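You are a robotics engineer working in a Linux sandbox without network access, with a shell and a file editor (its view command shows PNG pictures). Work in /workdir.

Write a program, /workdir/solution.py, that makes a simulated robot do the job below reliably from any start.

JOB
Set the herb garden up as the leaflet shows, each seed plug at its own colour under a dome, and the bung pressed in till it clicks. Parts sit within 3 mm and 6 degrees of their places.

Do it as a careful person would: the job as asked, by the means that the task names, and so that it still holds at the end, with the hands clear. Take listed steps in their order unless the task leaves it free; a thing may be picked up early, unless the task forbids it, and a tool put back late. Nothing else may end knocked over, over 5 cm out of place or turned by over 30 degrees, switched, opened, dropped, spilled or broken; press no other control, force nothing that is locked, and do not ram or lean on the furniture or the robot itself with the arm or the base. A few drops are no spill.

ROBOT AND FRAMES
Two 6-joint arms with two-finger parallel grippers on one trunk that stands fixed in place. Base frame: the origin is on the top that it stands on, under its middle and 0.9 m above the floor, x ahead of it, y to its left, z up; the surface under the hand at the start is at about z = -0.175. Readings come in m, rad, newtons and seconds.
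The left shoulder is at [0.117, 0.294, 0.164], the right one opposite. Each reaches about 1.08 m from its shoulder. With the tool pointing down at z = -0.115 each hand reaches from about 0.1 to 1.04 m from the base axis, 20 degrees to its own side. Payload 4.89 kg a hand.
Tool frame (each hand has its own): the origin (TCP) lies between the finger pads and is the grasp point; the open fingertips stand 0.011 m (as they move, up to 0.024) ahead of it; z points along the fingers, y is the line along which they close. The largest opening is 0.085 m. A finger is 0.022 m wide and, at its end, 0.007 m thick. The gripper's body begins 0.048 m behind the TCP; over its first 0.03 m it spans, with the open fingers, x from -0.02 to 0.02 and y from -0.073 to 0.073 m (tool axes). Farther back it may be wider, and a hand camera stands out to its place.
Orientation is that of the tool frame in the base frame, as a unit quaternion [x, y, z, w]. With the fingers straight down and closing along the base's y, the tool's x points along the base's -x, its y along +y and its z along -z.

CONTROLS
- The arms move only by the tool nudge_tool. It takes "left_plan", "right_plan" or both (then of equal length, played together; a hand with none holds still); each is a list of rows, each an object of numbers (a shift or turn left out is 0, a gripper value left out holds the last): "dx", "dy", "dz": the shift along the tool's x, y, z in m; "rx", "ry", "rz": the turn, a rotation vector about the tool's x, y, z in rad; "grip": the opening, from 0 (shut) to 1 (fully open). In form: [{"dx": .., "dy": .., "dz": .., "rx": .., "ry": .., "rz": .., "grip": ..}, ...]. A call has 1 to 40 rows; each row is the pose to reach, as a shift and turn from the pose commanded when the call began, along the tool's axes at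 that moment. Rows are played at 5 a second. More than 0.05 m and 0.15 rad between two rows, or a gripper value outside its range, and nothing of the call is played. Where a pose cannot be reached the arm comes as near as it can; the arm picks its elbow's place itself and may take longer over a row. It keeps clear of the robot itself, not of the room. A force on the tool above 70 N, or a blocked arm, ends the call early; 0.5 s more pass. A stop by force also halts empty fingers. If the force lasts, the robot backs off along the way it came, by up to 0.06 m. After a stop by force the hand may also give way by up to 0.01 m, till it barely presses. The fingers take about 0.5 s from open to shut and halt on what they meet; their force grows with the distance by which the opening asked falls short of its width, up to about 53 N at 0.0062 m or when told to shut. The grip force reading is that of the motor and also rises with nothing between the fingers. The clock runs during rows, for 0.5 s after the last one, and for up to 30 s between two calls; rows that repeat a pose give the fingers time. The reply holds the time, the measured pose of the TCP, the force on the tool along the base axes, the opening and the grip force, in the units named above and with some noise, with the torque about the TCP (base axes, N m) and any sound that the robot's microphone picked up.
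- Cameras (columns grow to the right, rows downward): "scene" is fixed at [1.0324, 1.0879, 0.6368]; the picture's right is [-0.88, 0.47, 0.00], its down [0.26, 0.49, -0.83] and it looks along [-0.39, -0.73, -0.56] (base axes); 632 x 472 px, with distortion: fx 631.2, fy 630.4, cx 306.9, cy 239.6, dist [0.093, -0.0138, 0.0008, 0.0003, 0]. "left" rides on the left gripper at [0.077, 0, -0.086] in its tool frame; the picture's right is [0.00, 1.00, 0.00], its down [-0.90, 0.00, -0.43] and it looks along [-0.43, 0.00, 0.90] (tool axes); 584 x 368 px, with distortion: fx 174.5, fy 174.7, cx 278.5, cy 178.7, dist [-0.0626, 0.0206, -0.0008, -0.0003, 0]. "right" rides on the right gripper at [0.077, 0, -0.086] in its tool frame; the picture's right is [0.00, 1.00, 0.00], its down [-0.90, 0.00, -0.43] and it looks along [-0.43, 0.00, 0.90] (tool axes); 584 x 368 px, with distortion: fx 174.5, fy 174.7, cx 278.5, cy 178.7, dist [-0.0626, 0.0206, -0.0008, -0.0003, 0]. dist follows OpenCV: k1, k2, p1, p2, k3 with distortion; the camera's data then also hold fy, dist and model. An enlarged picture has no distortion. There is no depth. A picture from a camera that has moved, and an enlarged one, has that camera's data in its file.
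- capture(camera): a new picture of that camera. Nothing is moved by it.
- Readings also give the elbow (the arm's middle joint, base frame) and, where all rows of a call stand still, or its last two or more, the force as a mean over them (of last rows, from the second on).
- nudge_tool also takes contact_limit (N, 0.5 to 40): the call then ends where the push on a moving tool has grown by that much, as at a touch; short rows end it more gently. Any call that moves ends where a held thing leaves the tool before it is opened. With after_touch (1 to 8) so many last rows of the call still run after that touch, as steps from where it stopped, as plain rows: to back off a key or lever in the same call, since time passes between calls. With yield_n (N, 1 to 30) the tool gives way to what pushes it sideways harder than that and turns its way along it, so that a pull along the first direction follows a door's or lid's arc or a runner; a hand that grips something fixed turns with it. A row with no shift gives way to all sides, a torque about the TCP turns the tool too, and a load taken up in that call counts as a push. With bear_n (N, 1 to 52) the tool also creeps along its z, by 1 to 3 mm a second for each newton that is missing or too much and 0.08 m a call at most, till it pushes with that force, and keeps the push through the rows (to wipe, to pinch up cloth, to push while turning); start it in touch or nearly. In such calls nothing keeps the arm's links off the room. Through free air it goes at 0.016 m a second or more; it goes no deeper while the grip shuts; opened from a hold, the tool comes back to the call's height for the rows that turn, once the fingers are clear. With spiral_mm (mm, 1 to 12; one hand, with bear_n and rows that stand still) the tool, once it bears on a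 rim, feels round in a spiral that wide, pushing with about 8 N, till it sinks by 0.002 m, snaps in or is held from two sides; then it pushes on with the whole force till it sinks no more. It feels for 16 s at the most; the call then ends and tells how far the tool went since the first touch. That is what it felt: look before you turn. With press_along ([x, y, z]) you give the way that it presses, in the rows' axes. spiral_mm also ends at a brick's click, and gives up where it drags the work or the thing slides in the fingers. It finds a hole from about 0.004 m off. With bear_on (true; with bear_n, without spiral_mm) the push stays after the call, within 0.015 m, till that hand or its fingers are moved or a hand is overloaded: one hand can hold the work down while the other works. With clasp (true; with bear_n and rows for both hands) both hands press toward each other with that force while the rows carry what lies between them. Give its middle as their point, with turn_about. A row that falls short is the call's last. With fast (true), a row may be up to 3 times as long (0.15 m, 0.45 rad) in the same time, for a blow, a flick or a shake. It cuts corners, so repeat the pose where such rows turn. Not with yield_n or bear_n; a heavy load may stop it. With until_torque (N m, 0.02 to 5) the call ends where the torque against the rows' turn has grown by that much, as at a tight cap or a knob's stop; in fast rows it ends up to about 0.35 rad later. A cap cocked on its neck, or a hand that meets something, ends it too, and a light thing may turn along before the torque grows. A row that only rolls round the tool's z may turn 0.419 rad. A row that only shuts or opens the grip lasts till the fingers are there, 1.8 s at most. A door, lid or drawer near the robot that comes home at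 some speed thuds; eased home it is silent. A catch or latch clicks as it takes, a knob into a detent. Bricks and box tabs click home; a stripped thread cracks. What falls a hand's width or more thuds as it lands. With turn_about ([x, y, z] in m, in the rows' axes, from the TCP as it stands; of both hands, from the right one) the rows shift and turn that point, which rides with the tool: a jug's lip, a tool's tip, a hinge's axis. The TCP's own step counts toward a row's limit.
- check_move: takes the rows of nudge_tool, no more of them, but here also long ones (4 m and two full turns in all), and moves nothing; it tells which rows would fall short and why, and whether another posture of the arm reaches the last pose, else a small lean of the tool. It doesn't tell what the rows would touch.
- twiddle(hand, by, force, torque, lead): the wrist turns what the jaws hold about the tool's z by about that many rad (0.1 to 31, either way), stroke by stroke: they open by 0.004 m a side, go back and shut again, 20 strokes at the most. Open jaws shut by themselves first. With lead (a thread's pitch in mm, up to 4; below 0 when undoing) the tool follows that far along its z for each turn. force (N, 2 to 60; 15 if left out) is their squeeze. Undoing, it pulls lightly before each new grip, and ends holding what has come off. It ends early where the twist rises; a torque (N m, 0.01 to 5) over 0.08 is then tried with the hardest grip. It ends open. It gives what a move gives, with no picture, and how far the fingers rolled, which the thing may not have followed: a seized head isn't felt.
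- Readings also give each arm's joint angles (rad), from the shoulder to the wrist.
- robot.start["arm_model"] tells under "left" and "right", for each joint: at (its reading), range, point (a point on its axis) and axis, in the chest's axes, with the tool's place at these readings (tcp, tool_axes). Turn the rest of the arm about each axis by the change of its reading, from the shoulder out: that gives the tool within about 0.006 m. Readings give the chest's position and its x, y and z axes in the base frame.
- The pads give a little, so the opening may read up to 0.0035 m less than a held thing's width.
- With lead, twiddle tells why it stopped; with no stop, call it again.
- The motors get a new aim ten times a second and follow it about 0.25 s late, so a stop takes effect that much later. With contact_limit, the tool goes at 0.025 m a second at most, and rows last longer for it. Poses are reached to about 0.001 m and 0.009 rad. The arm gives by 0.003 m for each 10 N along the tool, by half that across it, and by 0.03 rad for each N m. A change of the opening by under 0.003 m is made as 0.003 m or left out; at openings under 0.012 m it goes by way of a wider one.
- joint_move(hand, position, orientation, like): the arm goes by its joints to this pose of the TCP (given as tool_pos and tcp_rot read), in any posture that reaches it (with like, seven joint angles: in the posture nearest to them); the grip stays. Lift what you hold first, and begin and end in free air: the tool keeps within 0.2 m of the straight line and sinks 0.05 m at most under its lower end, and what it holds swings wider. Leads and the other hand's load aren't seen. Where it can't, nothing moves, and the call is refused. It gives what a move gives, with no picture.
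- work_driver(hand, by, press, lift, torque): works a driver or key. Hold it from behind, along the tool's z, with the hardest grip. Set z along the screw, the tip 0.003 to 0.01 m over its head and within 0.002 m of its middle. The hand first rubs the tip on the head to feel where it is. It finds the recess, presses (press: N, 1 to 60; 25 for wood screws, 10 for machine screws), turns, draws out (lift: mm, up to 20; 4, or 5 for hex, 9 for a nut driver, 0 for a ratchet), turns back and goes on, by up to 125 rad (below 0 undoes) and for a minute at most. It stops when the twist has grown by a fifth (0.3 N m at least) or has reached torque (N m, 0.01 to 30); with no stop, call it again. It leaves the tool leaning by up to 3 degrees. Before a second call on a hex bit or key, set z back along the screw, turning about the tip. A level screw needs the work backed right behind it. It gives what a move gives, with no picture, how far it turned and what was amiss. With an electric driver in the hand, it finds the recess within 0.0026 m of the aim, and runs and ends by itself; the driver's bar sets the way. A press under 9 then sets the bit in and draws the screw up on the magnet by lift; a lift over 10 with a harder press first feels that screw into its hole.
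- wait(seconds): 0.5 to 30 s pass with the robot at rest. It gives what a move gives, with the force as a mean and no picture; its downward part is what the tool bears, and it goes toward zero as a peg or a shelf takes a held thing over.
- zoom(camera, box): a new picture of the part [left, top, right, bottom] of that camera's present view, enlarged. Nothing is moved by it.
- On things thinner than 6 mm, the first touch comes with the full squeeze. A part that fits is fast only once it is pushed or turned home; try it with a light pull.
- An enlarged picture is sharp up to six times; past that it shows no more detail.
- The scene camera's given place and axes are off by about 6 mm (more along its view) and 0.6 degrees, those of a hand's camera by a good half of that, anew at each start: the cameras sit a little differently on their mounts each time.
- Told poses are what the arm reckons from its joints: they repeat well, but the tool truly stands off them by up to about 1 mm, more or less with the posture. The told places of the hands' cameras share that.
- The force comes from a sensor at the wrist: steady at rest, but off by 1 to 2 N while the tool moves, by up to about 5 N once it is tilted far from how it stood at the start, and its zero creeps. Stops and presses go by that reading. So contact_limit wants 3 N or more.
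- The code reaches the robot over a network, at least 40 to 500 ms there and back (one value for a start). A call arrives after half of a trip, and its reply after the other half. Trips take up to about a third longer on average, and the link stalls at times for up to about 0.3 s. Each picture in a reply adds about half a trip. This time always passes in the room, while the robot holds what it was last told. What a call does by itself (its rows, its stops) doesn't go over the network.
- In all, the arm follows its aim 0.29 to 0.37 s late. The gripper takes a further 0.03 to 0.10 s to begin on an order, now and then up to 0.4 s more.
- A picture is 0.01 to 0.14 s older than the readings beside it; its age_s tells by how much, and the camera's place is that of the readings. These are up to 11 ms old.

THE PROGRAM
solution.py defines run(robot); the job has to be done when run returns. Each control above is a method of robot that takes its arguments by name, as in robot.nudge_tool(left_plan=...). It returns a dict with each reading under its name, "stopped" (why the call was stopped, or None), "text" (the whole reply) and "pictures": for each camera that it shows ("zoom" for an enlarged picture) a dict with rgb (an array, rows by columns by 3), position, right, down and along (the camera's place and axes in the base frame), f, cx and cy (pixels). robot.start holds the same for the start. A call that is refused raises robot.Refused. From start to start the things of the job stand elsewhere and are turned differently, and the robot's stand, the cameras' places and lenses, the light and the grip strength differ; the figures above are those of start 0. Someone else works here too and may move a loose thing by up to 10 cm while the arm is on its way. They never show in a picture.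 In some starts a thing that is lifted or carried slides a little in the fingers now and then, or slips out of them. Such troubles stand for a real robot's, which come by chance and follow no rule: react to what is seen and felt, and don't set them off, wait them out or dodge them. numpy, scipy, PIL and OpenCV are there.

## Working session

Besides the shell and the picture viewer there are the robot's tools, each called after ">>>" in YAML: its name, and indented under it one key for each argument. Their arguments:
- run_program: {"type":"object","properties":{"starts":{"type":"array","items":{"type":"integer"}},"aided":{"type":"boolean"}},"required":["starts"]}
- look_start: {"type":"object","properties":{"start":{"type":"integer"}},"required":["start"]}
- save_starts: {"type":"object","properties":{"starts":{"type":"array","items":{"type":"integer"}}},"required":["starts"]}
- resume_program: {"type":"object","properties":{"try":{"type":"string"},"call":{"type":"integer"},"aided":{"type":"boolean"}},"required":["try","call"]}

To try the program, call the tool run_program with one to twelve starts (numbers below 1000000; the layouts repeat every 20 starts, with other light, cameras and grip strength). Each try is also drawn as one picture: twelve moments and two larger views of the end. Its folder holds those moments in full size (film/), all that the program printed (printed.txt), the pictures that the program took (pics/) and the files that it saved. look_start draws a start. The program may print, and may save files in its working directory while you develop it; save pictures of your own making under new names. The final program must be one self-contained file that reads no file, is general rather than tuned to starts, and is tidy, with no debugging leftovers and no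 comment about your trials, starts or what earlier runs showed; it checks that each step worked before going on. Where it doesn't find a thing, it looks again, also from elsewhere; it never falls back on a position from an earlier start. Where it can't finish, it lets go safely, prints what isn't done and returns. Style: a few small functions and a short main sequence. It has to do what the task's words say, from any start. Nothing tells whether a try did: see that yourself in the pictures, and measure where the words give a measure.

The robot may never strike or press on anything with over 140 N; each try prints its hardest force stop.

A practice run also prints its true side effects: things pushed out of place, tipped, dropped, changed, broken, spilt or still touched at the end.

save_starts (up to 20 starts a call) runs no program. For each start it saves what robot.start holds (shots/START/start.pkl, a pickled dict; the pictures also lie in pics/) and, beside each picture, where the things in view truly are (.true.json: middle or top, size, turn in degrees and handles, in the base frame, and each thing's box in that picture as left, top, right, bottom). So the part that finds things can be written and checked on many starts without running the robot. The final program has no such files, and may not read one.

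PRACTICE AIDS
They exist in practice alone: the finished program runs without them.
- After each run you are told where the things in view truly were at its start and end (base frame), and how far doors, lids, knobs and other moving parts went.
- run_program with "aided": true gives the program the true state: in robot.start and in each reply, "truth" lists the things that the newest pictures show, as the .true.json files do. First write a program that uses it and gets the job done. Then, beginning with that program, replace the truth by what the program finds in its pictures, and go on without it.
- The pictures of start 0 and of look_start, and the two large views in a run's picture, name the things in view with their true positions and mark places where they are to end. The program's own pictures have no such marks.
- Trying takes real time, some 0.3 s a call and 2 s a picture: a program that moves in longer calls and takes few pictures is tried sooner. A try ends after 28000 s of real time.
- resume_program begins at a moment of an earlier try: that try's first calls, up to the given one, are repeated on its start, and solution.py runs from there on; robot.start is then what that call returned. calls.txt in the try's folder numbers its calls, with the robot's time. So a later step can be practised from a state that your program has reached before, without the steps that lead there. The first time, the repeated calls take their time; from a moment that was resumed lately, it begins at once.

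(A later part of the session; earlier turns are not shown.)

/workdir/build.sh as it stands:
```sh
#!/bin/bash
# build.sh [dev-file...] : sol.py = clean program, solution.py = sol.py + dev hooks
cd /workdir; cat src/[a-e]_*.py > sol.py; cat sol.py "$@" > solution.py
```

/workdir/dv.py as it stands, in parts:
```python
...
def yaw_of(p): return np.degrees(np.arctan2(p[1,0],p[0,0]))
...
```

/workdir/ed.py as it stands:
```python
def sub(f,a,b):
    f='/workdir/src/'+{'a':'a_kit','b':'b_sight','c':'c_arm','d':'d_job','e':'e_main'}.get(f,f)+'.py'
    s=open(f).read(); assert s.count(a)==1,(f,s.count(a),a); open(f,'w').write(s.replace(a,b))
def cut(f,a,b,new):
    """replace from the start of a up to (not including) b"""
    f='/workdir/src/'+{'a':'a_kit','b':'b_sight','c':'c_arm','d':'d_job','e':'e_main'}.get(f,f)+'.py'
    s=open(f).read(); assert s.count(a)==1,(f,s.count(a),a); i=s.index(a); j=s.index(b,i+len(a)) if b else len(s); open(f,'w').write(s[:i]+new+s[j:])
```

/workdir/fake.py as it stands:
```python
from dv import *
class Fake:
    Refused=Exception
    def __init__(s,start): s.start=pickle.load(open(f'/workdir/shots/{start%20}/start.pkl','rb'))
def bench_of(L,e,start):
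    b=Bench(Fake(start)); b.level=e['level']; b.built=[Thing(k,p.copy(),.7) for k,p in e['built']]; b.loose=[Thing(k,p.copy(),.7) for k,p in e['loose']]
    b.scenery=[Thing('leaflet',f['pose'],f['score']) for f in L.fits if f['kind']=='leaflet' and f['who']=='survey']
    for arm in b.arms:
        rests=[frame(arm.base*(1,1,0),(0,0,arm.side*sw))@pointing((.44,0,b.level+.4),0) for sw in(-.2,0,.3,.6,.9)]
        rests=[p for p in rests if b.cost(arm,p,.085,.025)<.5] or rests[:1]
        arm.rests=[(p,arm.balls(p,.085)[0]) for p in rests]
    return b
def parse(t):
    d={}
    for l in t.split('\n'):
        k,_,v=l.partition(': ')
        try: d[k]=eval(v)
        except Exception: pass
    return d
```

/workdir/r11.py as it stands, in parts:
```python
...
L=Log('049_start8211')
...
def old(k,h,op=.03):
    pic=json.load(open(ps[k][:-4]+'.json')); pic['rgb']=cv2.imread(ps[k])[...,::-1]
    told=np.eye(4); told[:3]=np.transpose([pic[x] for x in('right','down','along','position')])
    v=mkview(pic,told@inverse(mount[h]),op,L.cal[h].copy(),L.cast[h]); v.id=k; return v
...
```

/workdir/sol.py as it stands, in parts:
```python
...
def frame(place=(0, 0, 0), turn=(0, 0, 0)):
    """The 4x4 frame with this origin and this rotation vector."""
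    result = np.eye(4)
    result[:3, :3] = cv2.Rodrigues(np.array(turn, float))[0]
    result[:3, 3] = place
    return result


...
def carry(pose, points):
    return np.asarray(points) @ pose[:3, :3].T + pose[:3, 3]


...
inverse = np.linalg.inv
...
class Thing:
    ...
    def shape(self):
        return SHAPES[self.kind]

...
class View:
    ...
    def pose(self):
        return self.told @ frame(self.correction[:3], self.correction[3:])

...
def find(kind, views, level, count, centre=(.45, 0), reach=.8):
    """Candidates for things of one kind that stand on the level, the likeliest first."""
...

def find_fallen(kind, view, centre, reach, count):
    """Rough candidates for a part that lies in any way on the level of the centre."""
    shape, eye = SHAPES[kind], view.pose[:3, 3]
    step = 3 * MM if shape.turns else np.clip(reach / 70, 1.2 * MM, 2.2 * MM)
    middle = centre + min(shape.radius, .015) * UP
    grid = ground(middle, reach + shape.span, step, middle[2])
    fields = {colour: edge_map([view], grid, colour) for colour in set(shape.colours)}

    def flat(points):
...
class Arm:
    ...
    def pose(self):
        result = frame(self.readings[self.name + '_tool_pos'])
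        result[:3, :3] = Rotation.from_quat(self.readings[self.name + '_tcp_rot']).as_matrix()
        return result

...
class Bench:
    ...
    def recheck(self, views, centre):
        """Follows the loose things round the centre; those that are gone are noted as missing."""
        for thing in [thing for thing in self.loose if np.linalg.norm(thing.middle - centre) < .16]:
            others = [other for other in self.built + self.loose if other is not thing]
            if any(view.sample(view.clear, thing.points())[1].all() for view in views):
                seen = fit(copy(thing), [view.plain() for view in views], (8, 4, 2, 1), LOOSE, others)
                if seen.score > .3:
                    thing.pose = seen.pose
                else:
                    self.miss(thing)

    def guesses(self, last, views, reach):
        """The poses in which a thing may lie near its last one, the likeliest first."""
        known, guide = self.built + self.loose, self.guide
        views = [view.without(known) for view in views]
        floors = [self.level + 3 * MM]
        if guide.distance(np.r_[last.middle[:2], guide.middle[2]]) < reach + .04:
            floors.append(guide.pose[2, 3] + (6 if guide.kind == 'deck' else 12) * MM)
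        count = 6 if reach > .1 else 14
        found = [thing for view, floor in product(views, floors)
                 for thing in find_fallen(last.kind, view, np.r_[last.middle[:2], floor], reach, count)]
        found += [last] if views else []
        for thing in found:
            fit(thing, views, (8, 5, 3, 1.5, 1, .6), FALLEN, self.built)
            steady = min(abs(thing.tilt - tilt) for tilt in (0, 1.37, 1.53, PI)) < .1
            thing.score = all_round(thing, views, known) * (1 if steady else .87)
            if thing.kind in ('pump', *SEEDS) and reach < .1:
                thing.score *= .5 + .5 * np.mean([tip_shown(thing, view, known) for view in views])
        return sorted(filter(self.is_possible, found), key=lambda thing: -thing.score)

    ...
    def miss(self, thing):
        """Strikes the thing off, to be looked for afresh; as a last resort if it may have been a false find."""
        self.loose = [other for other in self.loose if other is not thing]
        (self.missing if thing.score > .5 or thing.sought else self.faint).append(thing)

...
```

```bash
cd /workdir && python3 - <<'EOF'
from ed import sub, cut
sub('d', '''                else:
                    self.miss(thing)

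    def guesses''', '''                elif thing.kind != 'post':      # too tall an obstacle to be struck off on a doubt
                    self.miss(thing)

    def guesses''')
sub('d', '''        found += [last] if views else []
''', '''        if views and last.kind == 'post':
            found += [thing for post in find('post', views, floors[0], 2, last.middle, reach) for thing in leant(post)]
        found += [last] if views else []
''')
sub('b', '''def find_fallen(kind''', '''def leant(thing):
    """The standing thing, leant a little to every side about its top."""
    top = frame(carry(thing.pose, 2 * thing.shape.middle))
    return [Thing(thing.kind, top @ frame(turn=(*turn, 0)) @ inverse(top) @ thing.pose)
            for turn in product((-.1, 0, .1), repeat=2)]


def find_fallen(kind''')
EOF
./build.sh; cp final_044.py solution.py; grep -n "def ground" -A6 src/b_sight.py
cat > r17.py <<'EOF'
from r11 import *
from fake import *
def f(t): return '%s (%.0f %.0f %.0f) y%.0f t%.1f %.2f'%(t.kind,*(t.pose[:3,3]*1000),yaw_of(t.pose),np.degrees(t.tilt),t.score)
e=L.L['events'][4]; b=bench_of(L,e,11)
b.loose=[Thing('lamp',frame((.314,.419,.004),(0,0,np.radians(-94))),.7)]
for ks in [(86,87),(91,92),(104,105),(153,154),(155,156)]:
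    vs=[old(ks[0],'left'),old(ks[1],'right')]
    t0=time.time(); Q=b.guesses(Thing('post',frame((.268,.305,.004))),vs,.16)
    print(ks,*[f(t) for t in Q[:3]],'%.0fs'%(time.time()-t0))
EOF
python3 r17.py; awk 'length>120' sol.py | wc -l
```

```text
260:def ground(centre, reach, step, height):
261-    """A square grid of points at one height."""
262-    x, y = np.meshgrid(*[np.arange(c - reach, c + reach + step / 2, step) for c in centre[:2]])
263-    return np.dstack([x, y, np.full(x.shape, height)])
264-
265-
266-def around(centre, reach):
(86, 87) post (269 306 5) y178 t0.1 0.72 post (269 305 6) y-2 t0.1 0.72 post (269 306 5) y-2 t0.1 0.72 25s
(91, 92) post (260 305 6) y-3 t4.1 0.69 post (263 305 6) y-3 t6.1 0.60 post (252 309 5) y-4 t2.2 0.57 19s
(104, 105) post (213 266 4) y-6 t3.7 0.55 post (211 264 4) y-4 t2.6 0.51 post (211 260 4) y-0 t1.5 0.44 23s
(153, 154) post (247 291 3) y-5 t12.4 0.53 post (224 265 1) y2 t1.2 0.51 post (237 266 2) y-4 t4.7 0.50 28s
(155, 156) post (245 290 3) y-6 t12.1 0.59 post (229 287 2) y-7 t7.9 0.47 post (247 266 5) y-4 t8.1 0.43 21s
0
```

```bash
cd /workdir && ./build.sh && cp solution.py cand_050.py && cp -r src src_bak_050 && python3 -m pyflakes solution.py 2>/dev/null; python3 -c "import solution" && md5sum solution.py
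```

```text
36997d87f6cee8d4781939ea8daf094d  solution.py
```

>>> run_program:
  starts: [8751,8771,8791]

```text
start 8751: the program ran to its end; ended at 1872 s after 654 calls; force stops 0; side effects: none; picture: runs/050_start8751/film.png
truly, at the start (base frame, m): herb garden tank middle [0.253, 0.08, 0.035], turned 15.0 degrees; little water pump middle [0.206, 0.308, 0.026], turned -92.0 degrees; planting deck middle [0.412, 0.4, 0.017], turned -92.0 degrees; black net cup middle [0.446, -0.109, 0.025], turned -90.0 degrees; basil seed plug middle [0.372, -0.237, 0.031], turned -90.0 degrees; clear sprouting dome middle [0.446, -0.301, 0.021], turned -90.0 degrees; black net cup middle [0.446, -0.237, 0.025], turned -90.0 degrees; chive seed plug middle [0.059, -0.157, 0.027], turned 56.0 degrees; clear sprouting dome middle [0.372, -0.109, 0.021], turned -90.0 degrees; black net cup middle [0.372, -0.173, 0.025], turned -90.0 degrees; dill seed plug middle [0.446, -0.173, 0.031], turned -90.0 degrees; clear sprouting dome middle [0.298, -0.237, 0.021], turned -90.0 degrees; black net cup middle [0.372, -0.301, 0.025], turned -90.0 degrees; mint seed plug middle [0.27, -0.181, 0.031], turned -34.0 degrees; black net cup middle [0.298, -0.109, 0.025], turned -90.0 degrees; thyme seed plug middle [0.298, -0.301, 0.031], turned -90.0 degrees
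truly, at the end (base frame, m): herb garden tank middle [0.253, 0.08, 0.035], turned 15.0 degrees; little water pump middle [0.199, 0.048, 0.034], turned -17.0 degrees; planting deck middle [0.257, 0.064, 0.075], turned 15.0 degrees; black net cup middle [0.162, 0.062, 0.059], turned -59.0 degrees; basil seed plug middle [0.163, 0.061, 0.069], turned -77.0 degrees; clear sprouting dome middle [0.251, 0.087, 0.088], turned -30.0 degrees; black net cup middle [0.34, 0.112, 0.059], turned -44.0 degrees; chive seed plug middle [0.221, 0.028, 0.069], turned 87.0 degrees; clear sprouting dome middle [0.22, 0.028, 0.088], turned -89.0 degrees; black net cup middle [0.22, 0.027, 0.059], turned -47.0 degrees; dill seed plug middle [0.251, 0.087, 0.069], turned -45.0 degrees; clear sprouting dome middle [0.34, 0.113, 0.088], turned -61.0 degrees; black net cup middle [0.251, 0.087, 0.059], turned -30.0 degrees; mint seed plug middle [0.309, 0.051, 0.069], turned -14.0 degrees; clear sprouting dome middle [0.162, 0.062, 0.088], turned -76.0 degrees; black net cup middle [0.309, 0.051, 0.059], turned -74.0 degrees

start 8771: the program ran to its end; ended at 1551 s after 614 calls; force stops 0; side effects: none; picture: runs/050_start8771/film.png
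truly, at the start (base frame, m): herb garden tank middle [0.253, 0.08, 0.035], turned 15.0 degrees; little water pump middle [0.207, 0.308, 0.026], turned -92.0 degrees; planting deck middle [0.412, 0.4, 0.017], turned -92.0 degrees; black net cup middle [0.446, -0.109, 0.025], turned -90.0 degrees; basil seed plug middle [0.372, -0.237, 0.031], turned -90.0 degrees; clear sprouting dome middle [0.446, -0.301, 0.021], turned -90.0 degrees; black net cup middle [0.446, -0.237, 0.025], turned -90.0 degrees; chive seed plug middle [0.059, -0.157, 0.027], turned 56.0 degrees; clear sprouting dome middle [0.372, -0.109, 0.021], turned -90.0 degrees; black net cup middle [0.372, -0.173, 0.025], turned -90.0 degrees; dill seed plug middle [0.446, -0.173, 0.031], turned -90.0 degrees; clear sprouting dome middle [0.298, -0.237, 0.021], turned -90.0 degrees; black net cup middle [0.372, -0.301, 0.025], turned -90.0 degrees; mint seed plug middle [0.27, -0.181, 0.031], turned -34.0 degrees; clear sprouting dome middle [0.224, -0.109, 0.021], turned -90.0 degrees; black net cup middle [0.298, -0.109, 0.025], turned -90.0 degrees
truly, at the end (base frame, m): herb garden tank middle [0.253, 0.08, 0.035], turned 15.0 degrees; little water pump middle [0.2, 0.048, 0.034], turned -33.0 degrees; planting deck middle [0.257, 0.064, 0.075], turned 15.0 degrees; black net cup middle [0.161, 0.062, 0.059], turned -59.0 degrees; basil seed plug middle [0.161, 0.061, 0.069], turned -74.0 degrees; clear sprouting dome middle [0.252, 0.088, 0.088], turned -26.0 degrees; black net cup middle [0.339, 0.112, 0.059], turned -45.0 degrees; chive seed plug middle [0.221, 0.027, 0.069], turned 87.0 degrees; clear sprouting dome middle [0.22, 0.027, 0.088], turned -90.0 degrees; black net cup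 middle [0.22, 0.027, 0.059], turned -48.0 degrees; dill seed plug middle [0.252, 0.088, 0.069], turned -43.0 degrees; clear sprouting dome middle [0.34, 0.113, 0.088], turned -60.0 degrees; black net cup middle [0.252, 0.088, 0.059], turned -26.0 degrees; mint seed plug middle [0.309, 0.052, 0.069], turned -15.0 degrees; clear sprouting dome middle [0.161, 0.061, 0.088], turned -75.0 degrees; black net cup middle [0.309, 0.051, 0.059], turned -73.0 degrees

start 8791: the program ran to its end; ended at 1809 s after 690 calls; force stops 0; side effects: none; picture: runs/050_start8791/film.png
truly, at the start (base frame, m): herb garden tank middle [0.253, 0.08, 0.035], turned 15.0 degrees; planting deck middle [0.412, 0.4, 0.017], turned -92.0 degrees; black net cup middle [0.446, -0.109, 0.025], turned -90.0 degrees; basil seed plug middle [0.372, -0.237, 0.031], turned -90.0 degrees; clear sprouting dome middle [0.446, -0.301, 0.021], turned -90.0 degrees; black net cup middle [0.446, -0.237, 0.025], turned -90.0 degrees; clear sprouting dome middle [0.372, -0.109, 0.021], turned -90.0 degrees; black net cup middle [0.372, -0.173, 0.025], turned -90.0 degrees; dill seed plug middle [0.446, -0.173, 0.031], turned -90.0 degrees; clear sprouting dome middle [0.298, -0.237, 0.021], turned -90.0 degrees; black net cup middle [0.372, -0.301, 0.025], turned -90.0 degrees; mint seed plug middle [0.27, -0.181, 0.031], turned -34.0 degrees; clear sprouting dome middle [0.224, -0.109, 0.021], turned -90.0 degrees; black net cup middle [0.298, -0.109, 0.025], turned -90.0 degrees; thyme seed plug middle [0.298, -0.301, 0.031], turned -90.0 degrees; clear sprouting dome middle [0.224, -0.301, 0.021], turned -90.0 degrees
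truly, at the end (base frame, m): herb garden tank middle [0.253, 0.08, 0.035], turned 15.0 degrees; little water pump middle [0.2, 0.047, 0.034], turned -34.0 degrees; planting deck middle [0.257, 0.063, 0.075], turned 15.0 degrees; black net cup middle [0.162, 0.062, 0.059], turned -59.0 degrees; clear sprouting dome middle [0.22, 0.025, 0.088], turned -74.0 degrees; black net cup middle [0.34, 0.111, 0.059], turned -44.0 degrees; chive seed plug middle [0.221, 0.025, 0.069], turned -3.0 degrees; clear sprouting dome middle [0.341, 0.111, 0.088], turned -74.0 degrees; black net cup middle [0.22, 0.025, 0.059], turned -46.0 degrees; dill seed plug middle [0.252, 0.087, 0.069], turned -44.0 degrees; clear sprouting dome middle [0.252, 0.087, 0.088], turned -46.0 degrees; black net cup middle [0.251, 0.087, 0.059], turned -29.0 degrees; mint seed plug middle [0.309, 0.051, 0.069], turned -17.0 degrees; clear sprouting dome middle [0.163, 0.061, 0.088], turned -90.0 degrees; black net cup middle [0.309, 0.051, 0.059], turned -72.0 degrees; thyme seed plug middle [0.341, 0.11, 0.069], turned -45.0 degrees
```

```bash
cd /workdir; for s in 8751 8771 8791; do echo $s; cat runs/050_start$s/printed.txt; done; python3 retries.py 050_start8751 050_start8771 050_start8791; python3 fin2.py 050_start8751 050_start8771 050_start8791; cat retries.py fin2.py
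```

```text
8751
8771
8791
"""per run: number of moves between successive pictures; search pairs (two zooms one move apart, >2.5 s) are marked"""
import glob,sys
for r in sorted(sum((glob.glob(f'runs/{p}_*') for p in sys.argv[1:]),[])):
    L=[l.split() for l in open(r+'/calls.txt')]
    P=[];n=0
    for l in L:
        if l[-1] in('zoom','capture'): P.append((float(l[1]),n,l[-1])); n=0
        else: n+=1
    out=[]
    for k in range(16,len(P)-3):
        if P[k+1][1]==1 and P[k+2][1]<=2 and P[k+3][1]==1 and 2.5<P[k+1][0]-P[k][0]<7 and 2.5<P[k+3][0]-P[k+2][0]<7 and not(out and k-out[-1][0]<4):
            out.append((k,round(P[k][0]),P[k][1]))
    print(r,len(P),'searches (pic, t, moves before):',out,'captures',[k for k,p in enumerate(P) if p[2]=='capture' and k>5])
"""fin2.py RUN... : per run, the program's own check pictures of bung, post and lamp (last pictures) -> v/a.png"""
import sys,glob,cv2,numpy as np
rows=[]
for r in sys.argv[1:]:
    ps=sorted(glob.glob(f'runs/{r}/pics/*.png'),key=lambda p:int(p.split('/')[-1].split('_')[0]))[-10:]
    ims=[cv2.resize(cv2.imread(p),(365,230),interpolation=cv2.INTER_AREA) for p in ps]; cv2.putText(ims[0],r,(5,20),0,.6,(0,255,255),2)
    rows+=[np.hstack(ims[:5]),np.hstack(ims[5:])]
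cv2.imwrite('v/a.png',np.vstack(rows))
```

View /workdir/v/a.png

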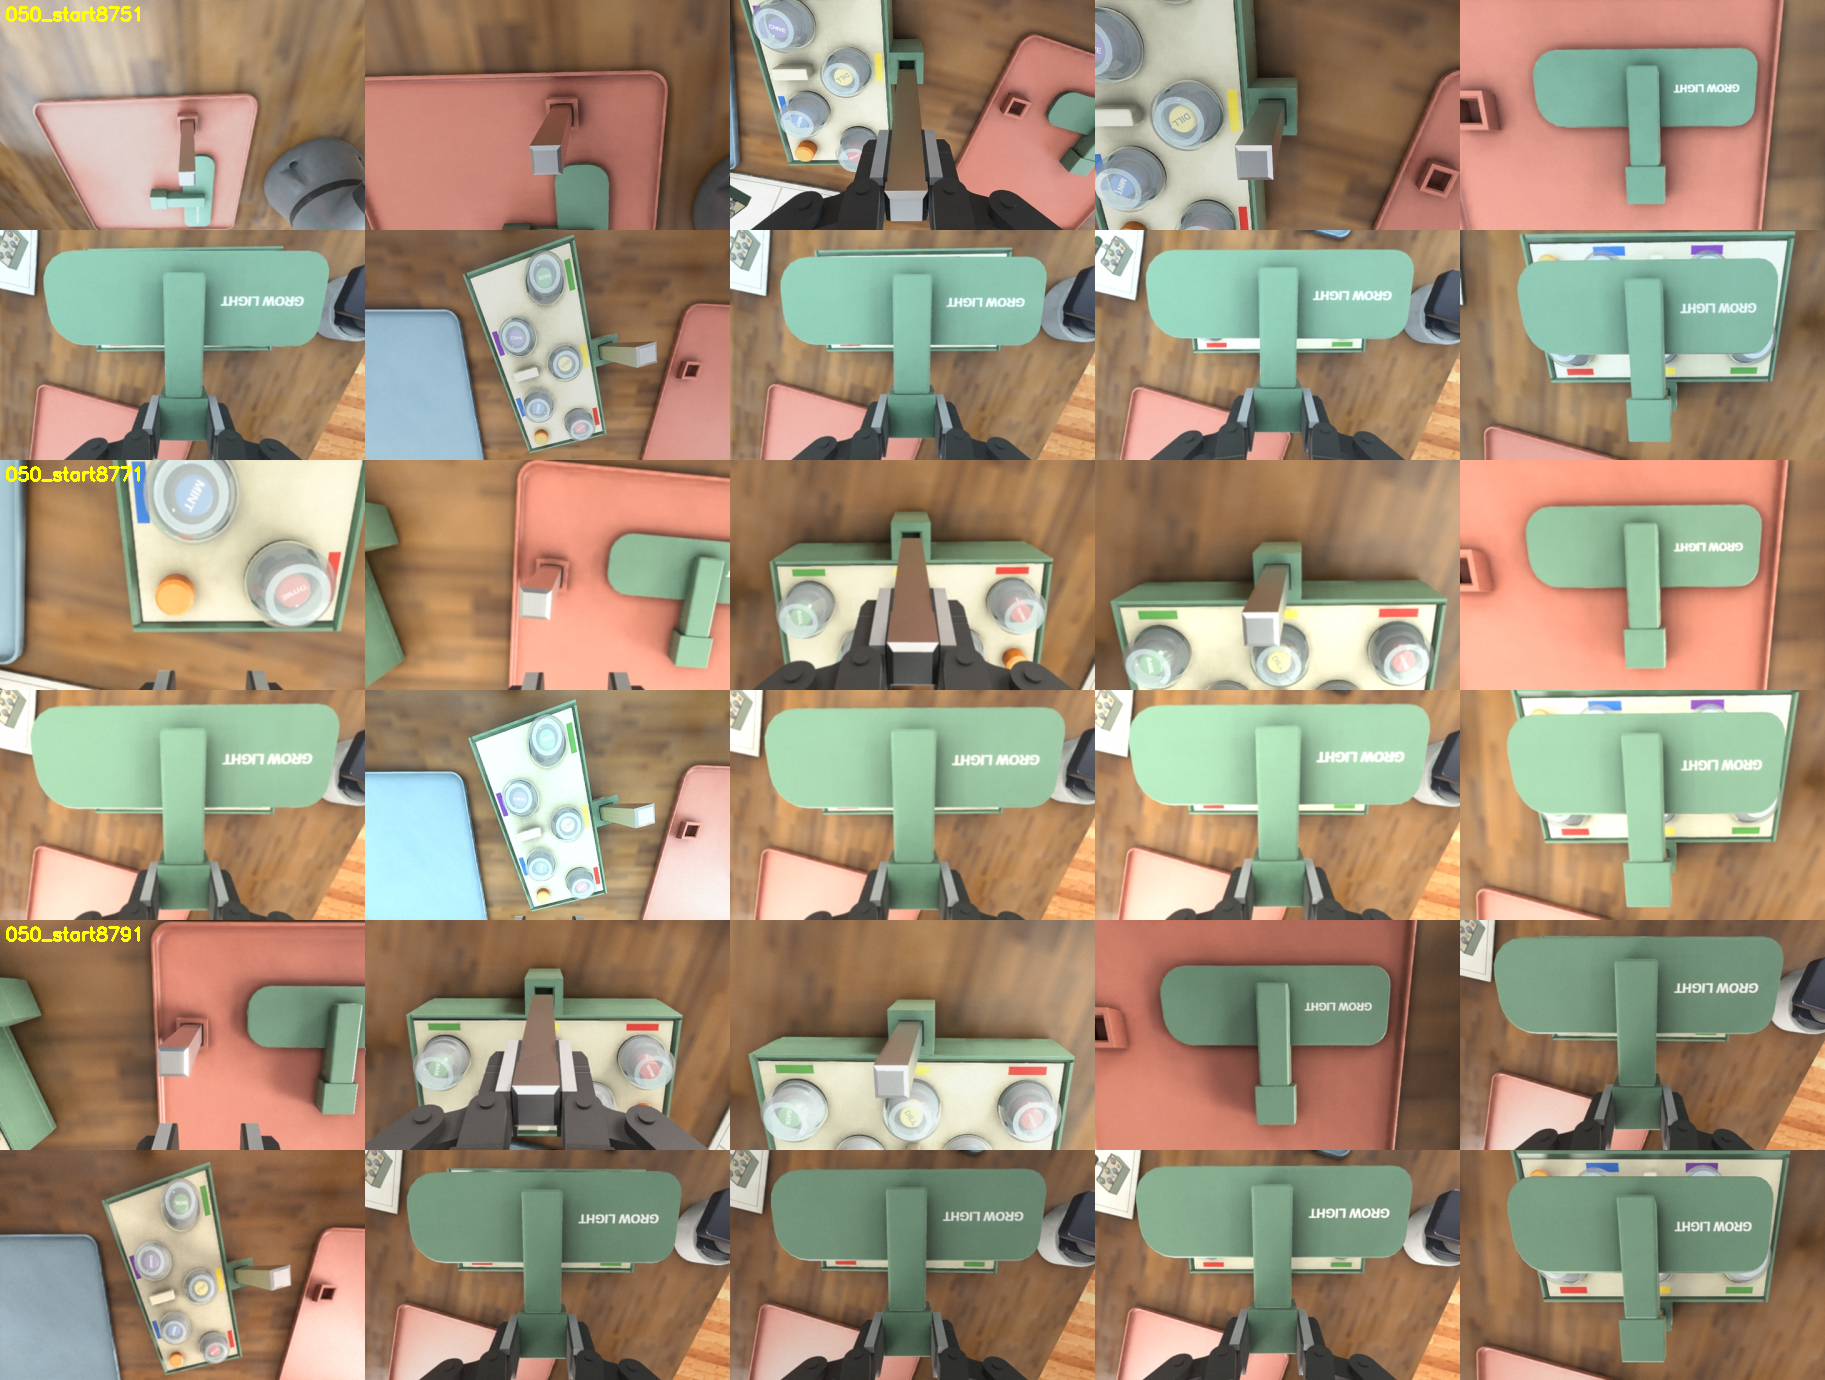

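```bash
cd /workdir && python3 retries.py 050; cat sheet.py; python3 sheet.py 050_start8751 14 50
```

```text
runs/050_start8751 112 searches (pic, t, moves before): [(17, 187, 2), (90, 1482, 12), (97, 1589, 15)] captures [87]
runs/050_start8771 102 searches (pic, t, moves before): [(17, 173, 2), (22, 241, 13), (86, 1304, 12)] captures [81, 83]
runs/050_start8791 118 searches (pic, t, moves before): [(22, 226, 13), (27, 303, 10), (69, 1000, 17), (74, 1105, 14), (101, 1562, 12)] captures []
"""sheet.py RUN first last : contact sheet of the program's pictures with times"""
import sys,glob,cv2,numpy as np
r=sys.argv[1]; ps=sorted(glob.glob(f'runs/{r}/pics/*.png'),key=lambda p:int(p.split('/')[-1].split('_')[0]))
ps=[p for p in ps if not p.split('/')[-1].startswith('000')]
T=[l.split()[1] for l in open(f'runs/{r}/calls.txt') if l.split()[-1] in('zoom','capture')]
ims=[]
for k,(p,t) in list(enumerate(zip(ps,T)))[int(sys.argv[2]):int(sys.argv[3])]:
    i=cv2.resize(cv2.imread(p),(190,120),interpolation=cv2.INTER_AREA); cv2.putText(i,f'{k} {float(t):.0f}s',(3,13),0,.45,(0,255,255),1); ims.append(i)
while len(ims)%10: ims.append(0*ims[0])
cv2.imwrite('v/a.png',np.vstack([np.hstack(ims[i:i+10]) for i in range(0,len(ims),10)])); print(len(ps),len(T))
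112 112
```

View /workdir/v/a.png

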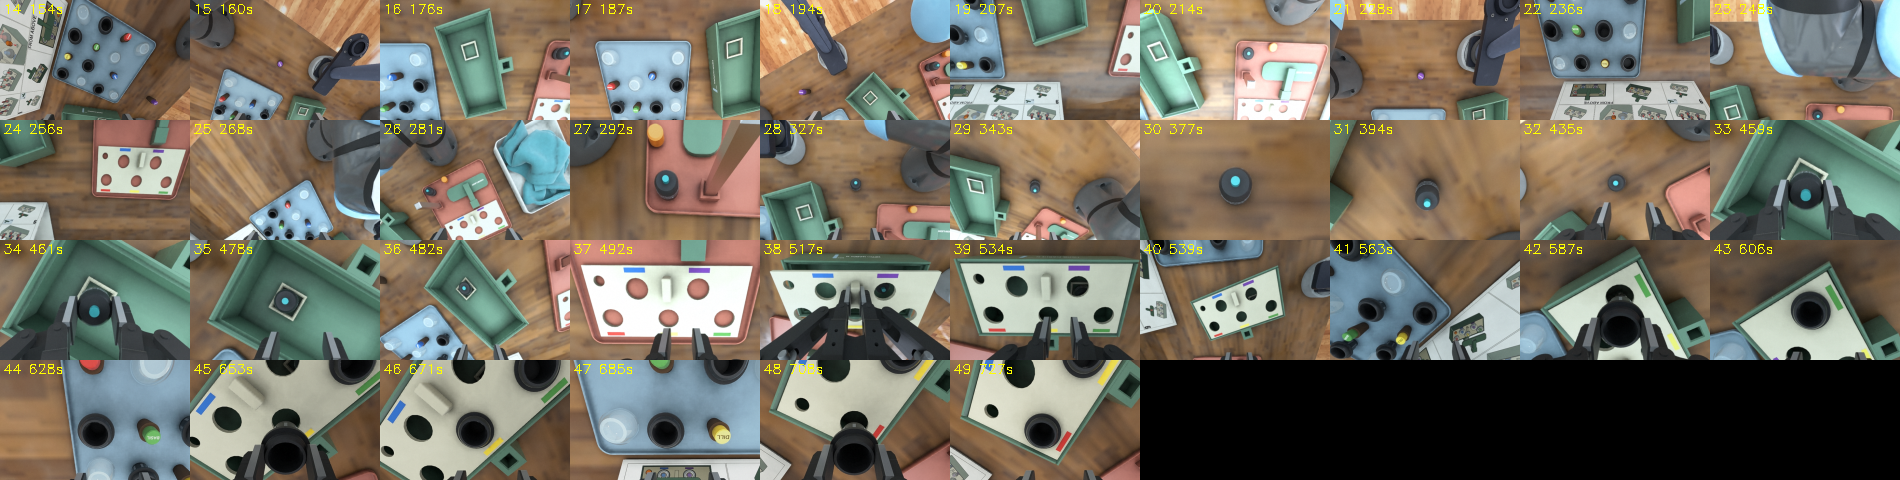

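```bash
cd /workdir && python3 sheet.py 050_start8751 84 104; cp v/a.png v/s1.png; python3 sheet.py 050_start8771 14 34; cp v/a.png v/s2.png; python3 sheet.py 050_start8771 76 96; cp v/a.png v/s3.png; python3 sheet.py 050_start8791 14 34; cp v/a.png v/s4.png; python3 sheet.py 050_start8791 64 84; cp v/a.png v/s5.png;  python3 sheet.py 050_start8791 98 108; cp v/a.png v/s6.png; python3 -c "
import cv2,numpy as np
cv2.imwrite('v/a.png',np.vstack([np.pad(cv2.imread(f'v/s{i}.png'),((0,8),(0,0),(0,0))) for i in range(1,7)]))"
```

```text
112 112
102 102
102 102
118 118
118 118
118 118
```

View /workdir/v/a.png

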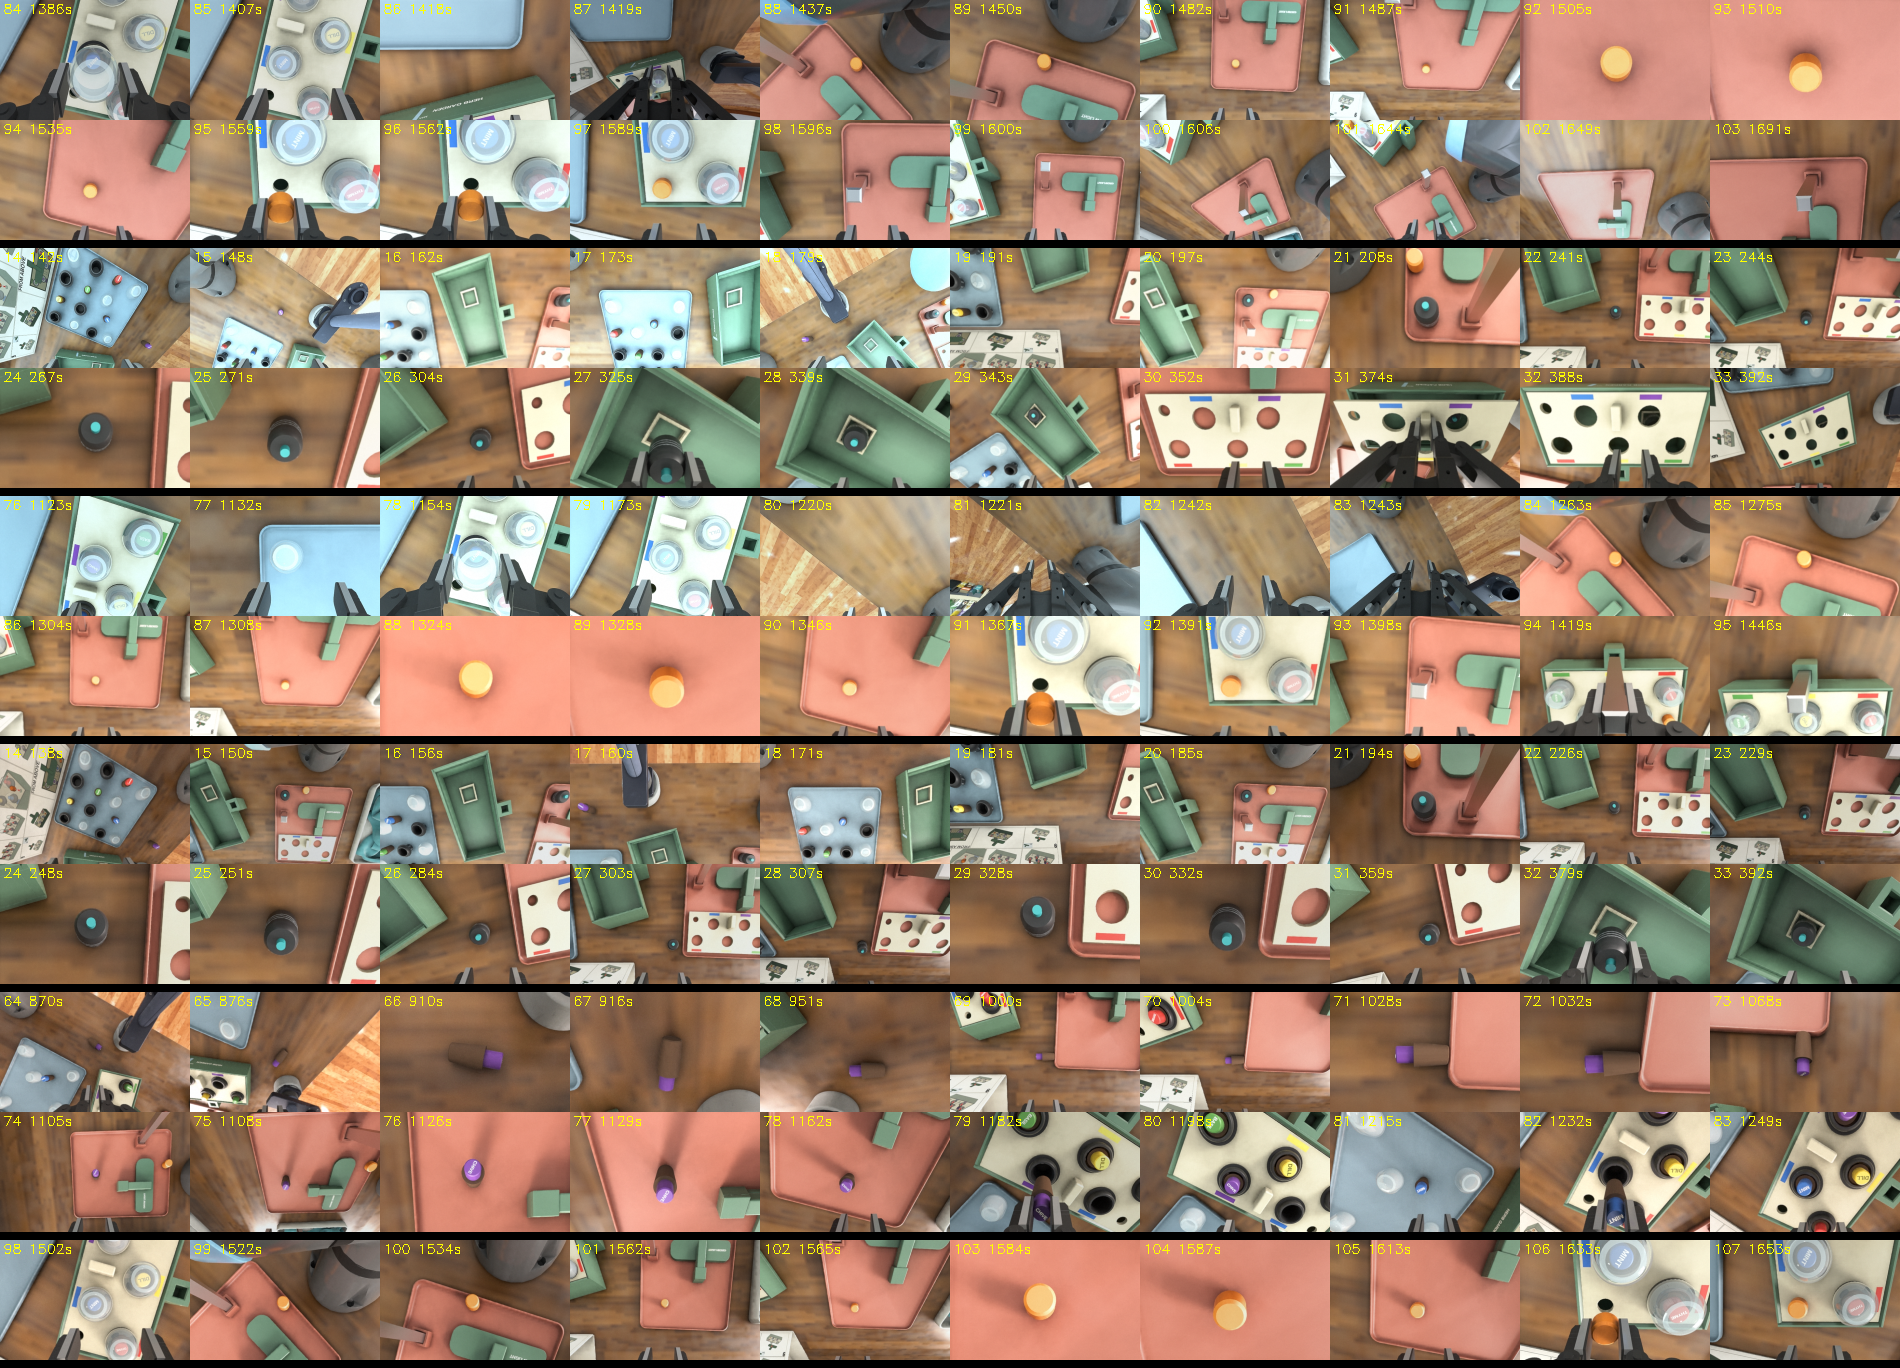

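```bash
cd /workdir && cat strip.py; python3 strip.py 050_start8791:17,62,63,64,65; awk '$2>805 && $2<880' runs/050_start8791/calls.txt; echo; awk '$2>280 && $2<305' runs/050_start8791/calls.txt
```

```text
"""strip.py RUN:k,k,k ... : chosen program pictures, one row per argument"""
import sys,glob,cv2,numpy as np
rows=[]
for a in sys.argv[1:]:
    r,ks=a.split(':'); ps=sorted(glob.glob(f'runs/{r}/pics/*.png'),key=lambda p:int(p.split('/')[-1].split('_')[0]))
    ps=[p for p in ps if not p.split('/')[-1].startswith('000')]
    ims=[]
    for k in map(int,ks.split(',')):
        i=cv2.resize(cv2.imread(ps[k]),(438,276),interpolation=cv2.INTER_AREA); cv2.putText(i,f'{r[-4:]} {k} {ps[k].split("/")[-1]}',(3,16),0,.55,(0,255,255),2); ims.append(i)
    rows.append(np.hstack(ims))
cv2.imwrite('v/a.png',np.vstack(rows))
310 805.6 s nudge_tool
311 805.7 s zoom
312 808.1 s nudge_tool
313 809.4 s nudge_tool
314 810.7 s nudge_tool
315 812.0 s nudge_tool
316 814.1 s nudge_tool
317 815.4 s nudge_tool
318 820.6 s nudge_tool
319 822.8 s nudge_tool
320 823.9 s nudge_tool
321 825.2 s nudge_tool
322 825.3 s zoom
323 828.0 s nudge_tool
324 829.3 s nudge_tool
325 830.6 s nudge_tool
326 831.9 s nudge_tool
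327 837.5 s nudge_tool
328 838.9 s nudge_tool
329 840.6 s nudge_tool
330 842.1 s nudge_tool
331 842.2 s zoom
332 847.2 s nudge_tool
333 852.0 s nudge_tool
334 853.3 s nudge_tool
335 853.4 s zoom
336 855.7 s nudge_tool
337 857.0 s nudge_tool
338 858.3 s nudge_tool
339 859.6 s nudge_tool
340 861.7 s nudge_tool
341 863.4 s nudge_tool
342 866.4 s nudge_tool
343 869.7 s nudge_tool
344 869.7 s zoom
345 874.9 s nudge_tool
346 876.2 s nudge_tool
347 876.2 s zoom

81 284.2 s nudge_tool
82 284.3 s zoom
83 286.5 s nudge_tool
84 288.0 s nudge_tool
85 289.4 s nudge_tool
86 290.7 s nudge_tool
87 294.2 s nudge_tool
88 295.5 s nudge_tool
89 296.8 s nudge_tool
90 298.5 s nudge_tool
91 300.2 s nudge_tool
92 303.3 s nudge_tool
93 303.3 s zoom
```

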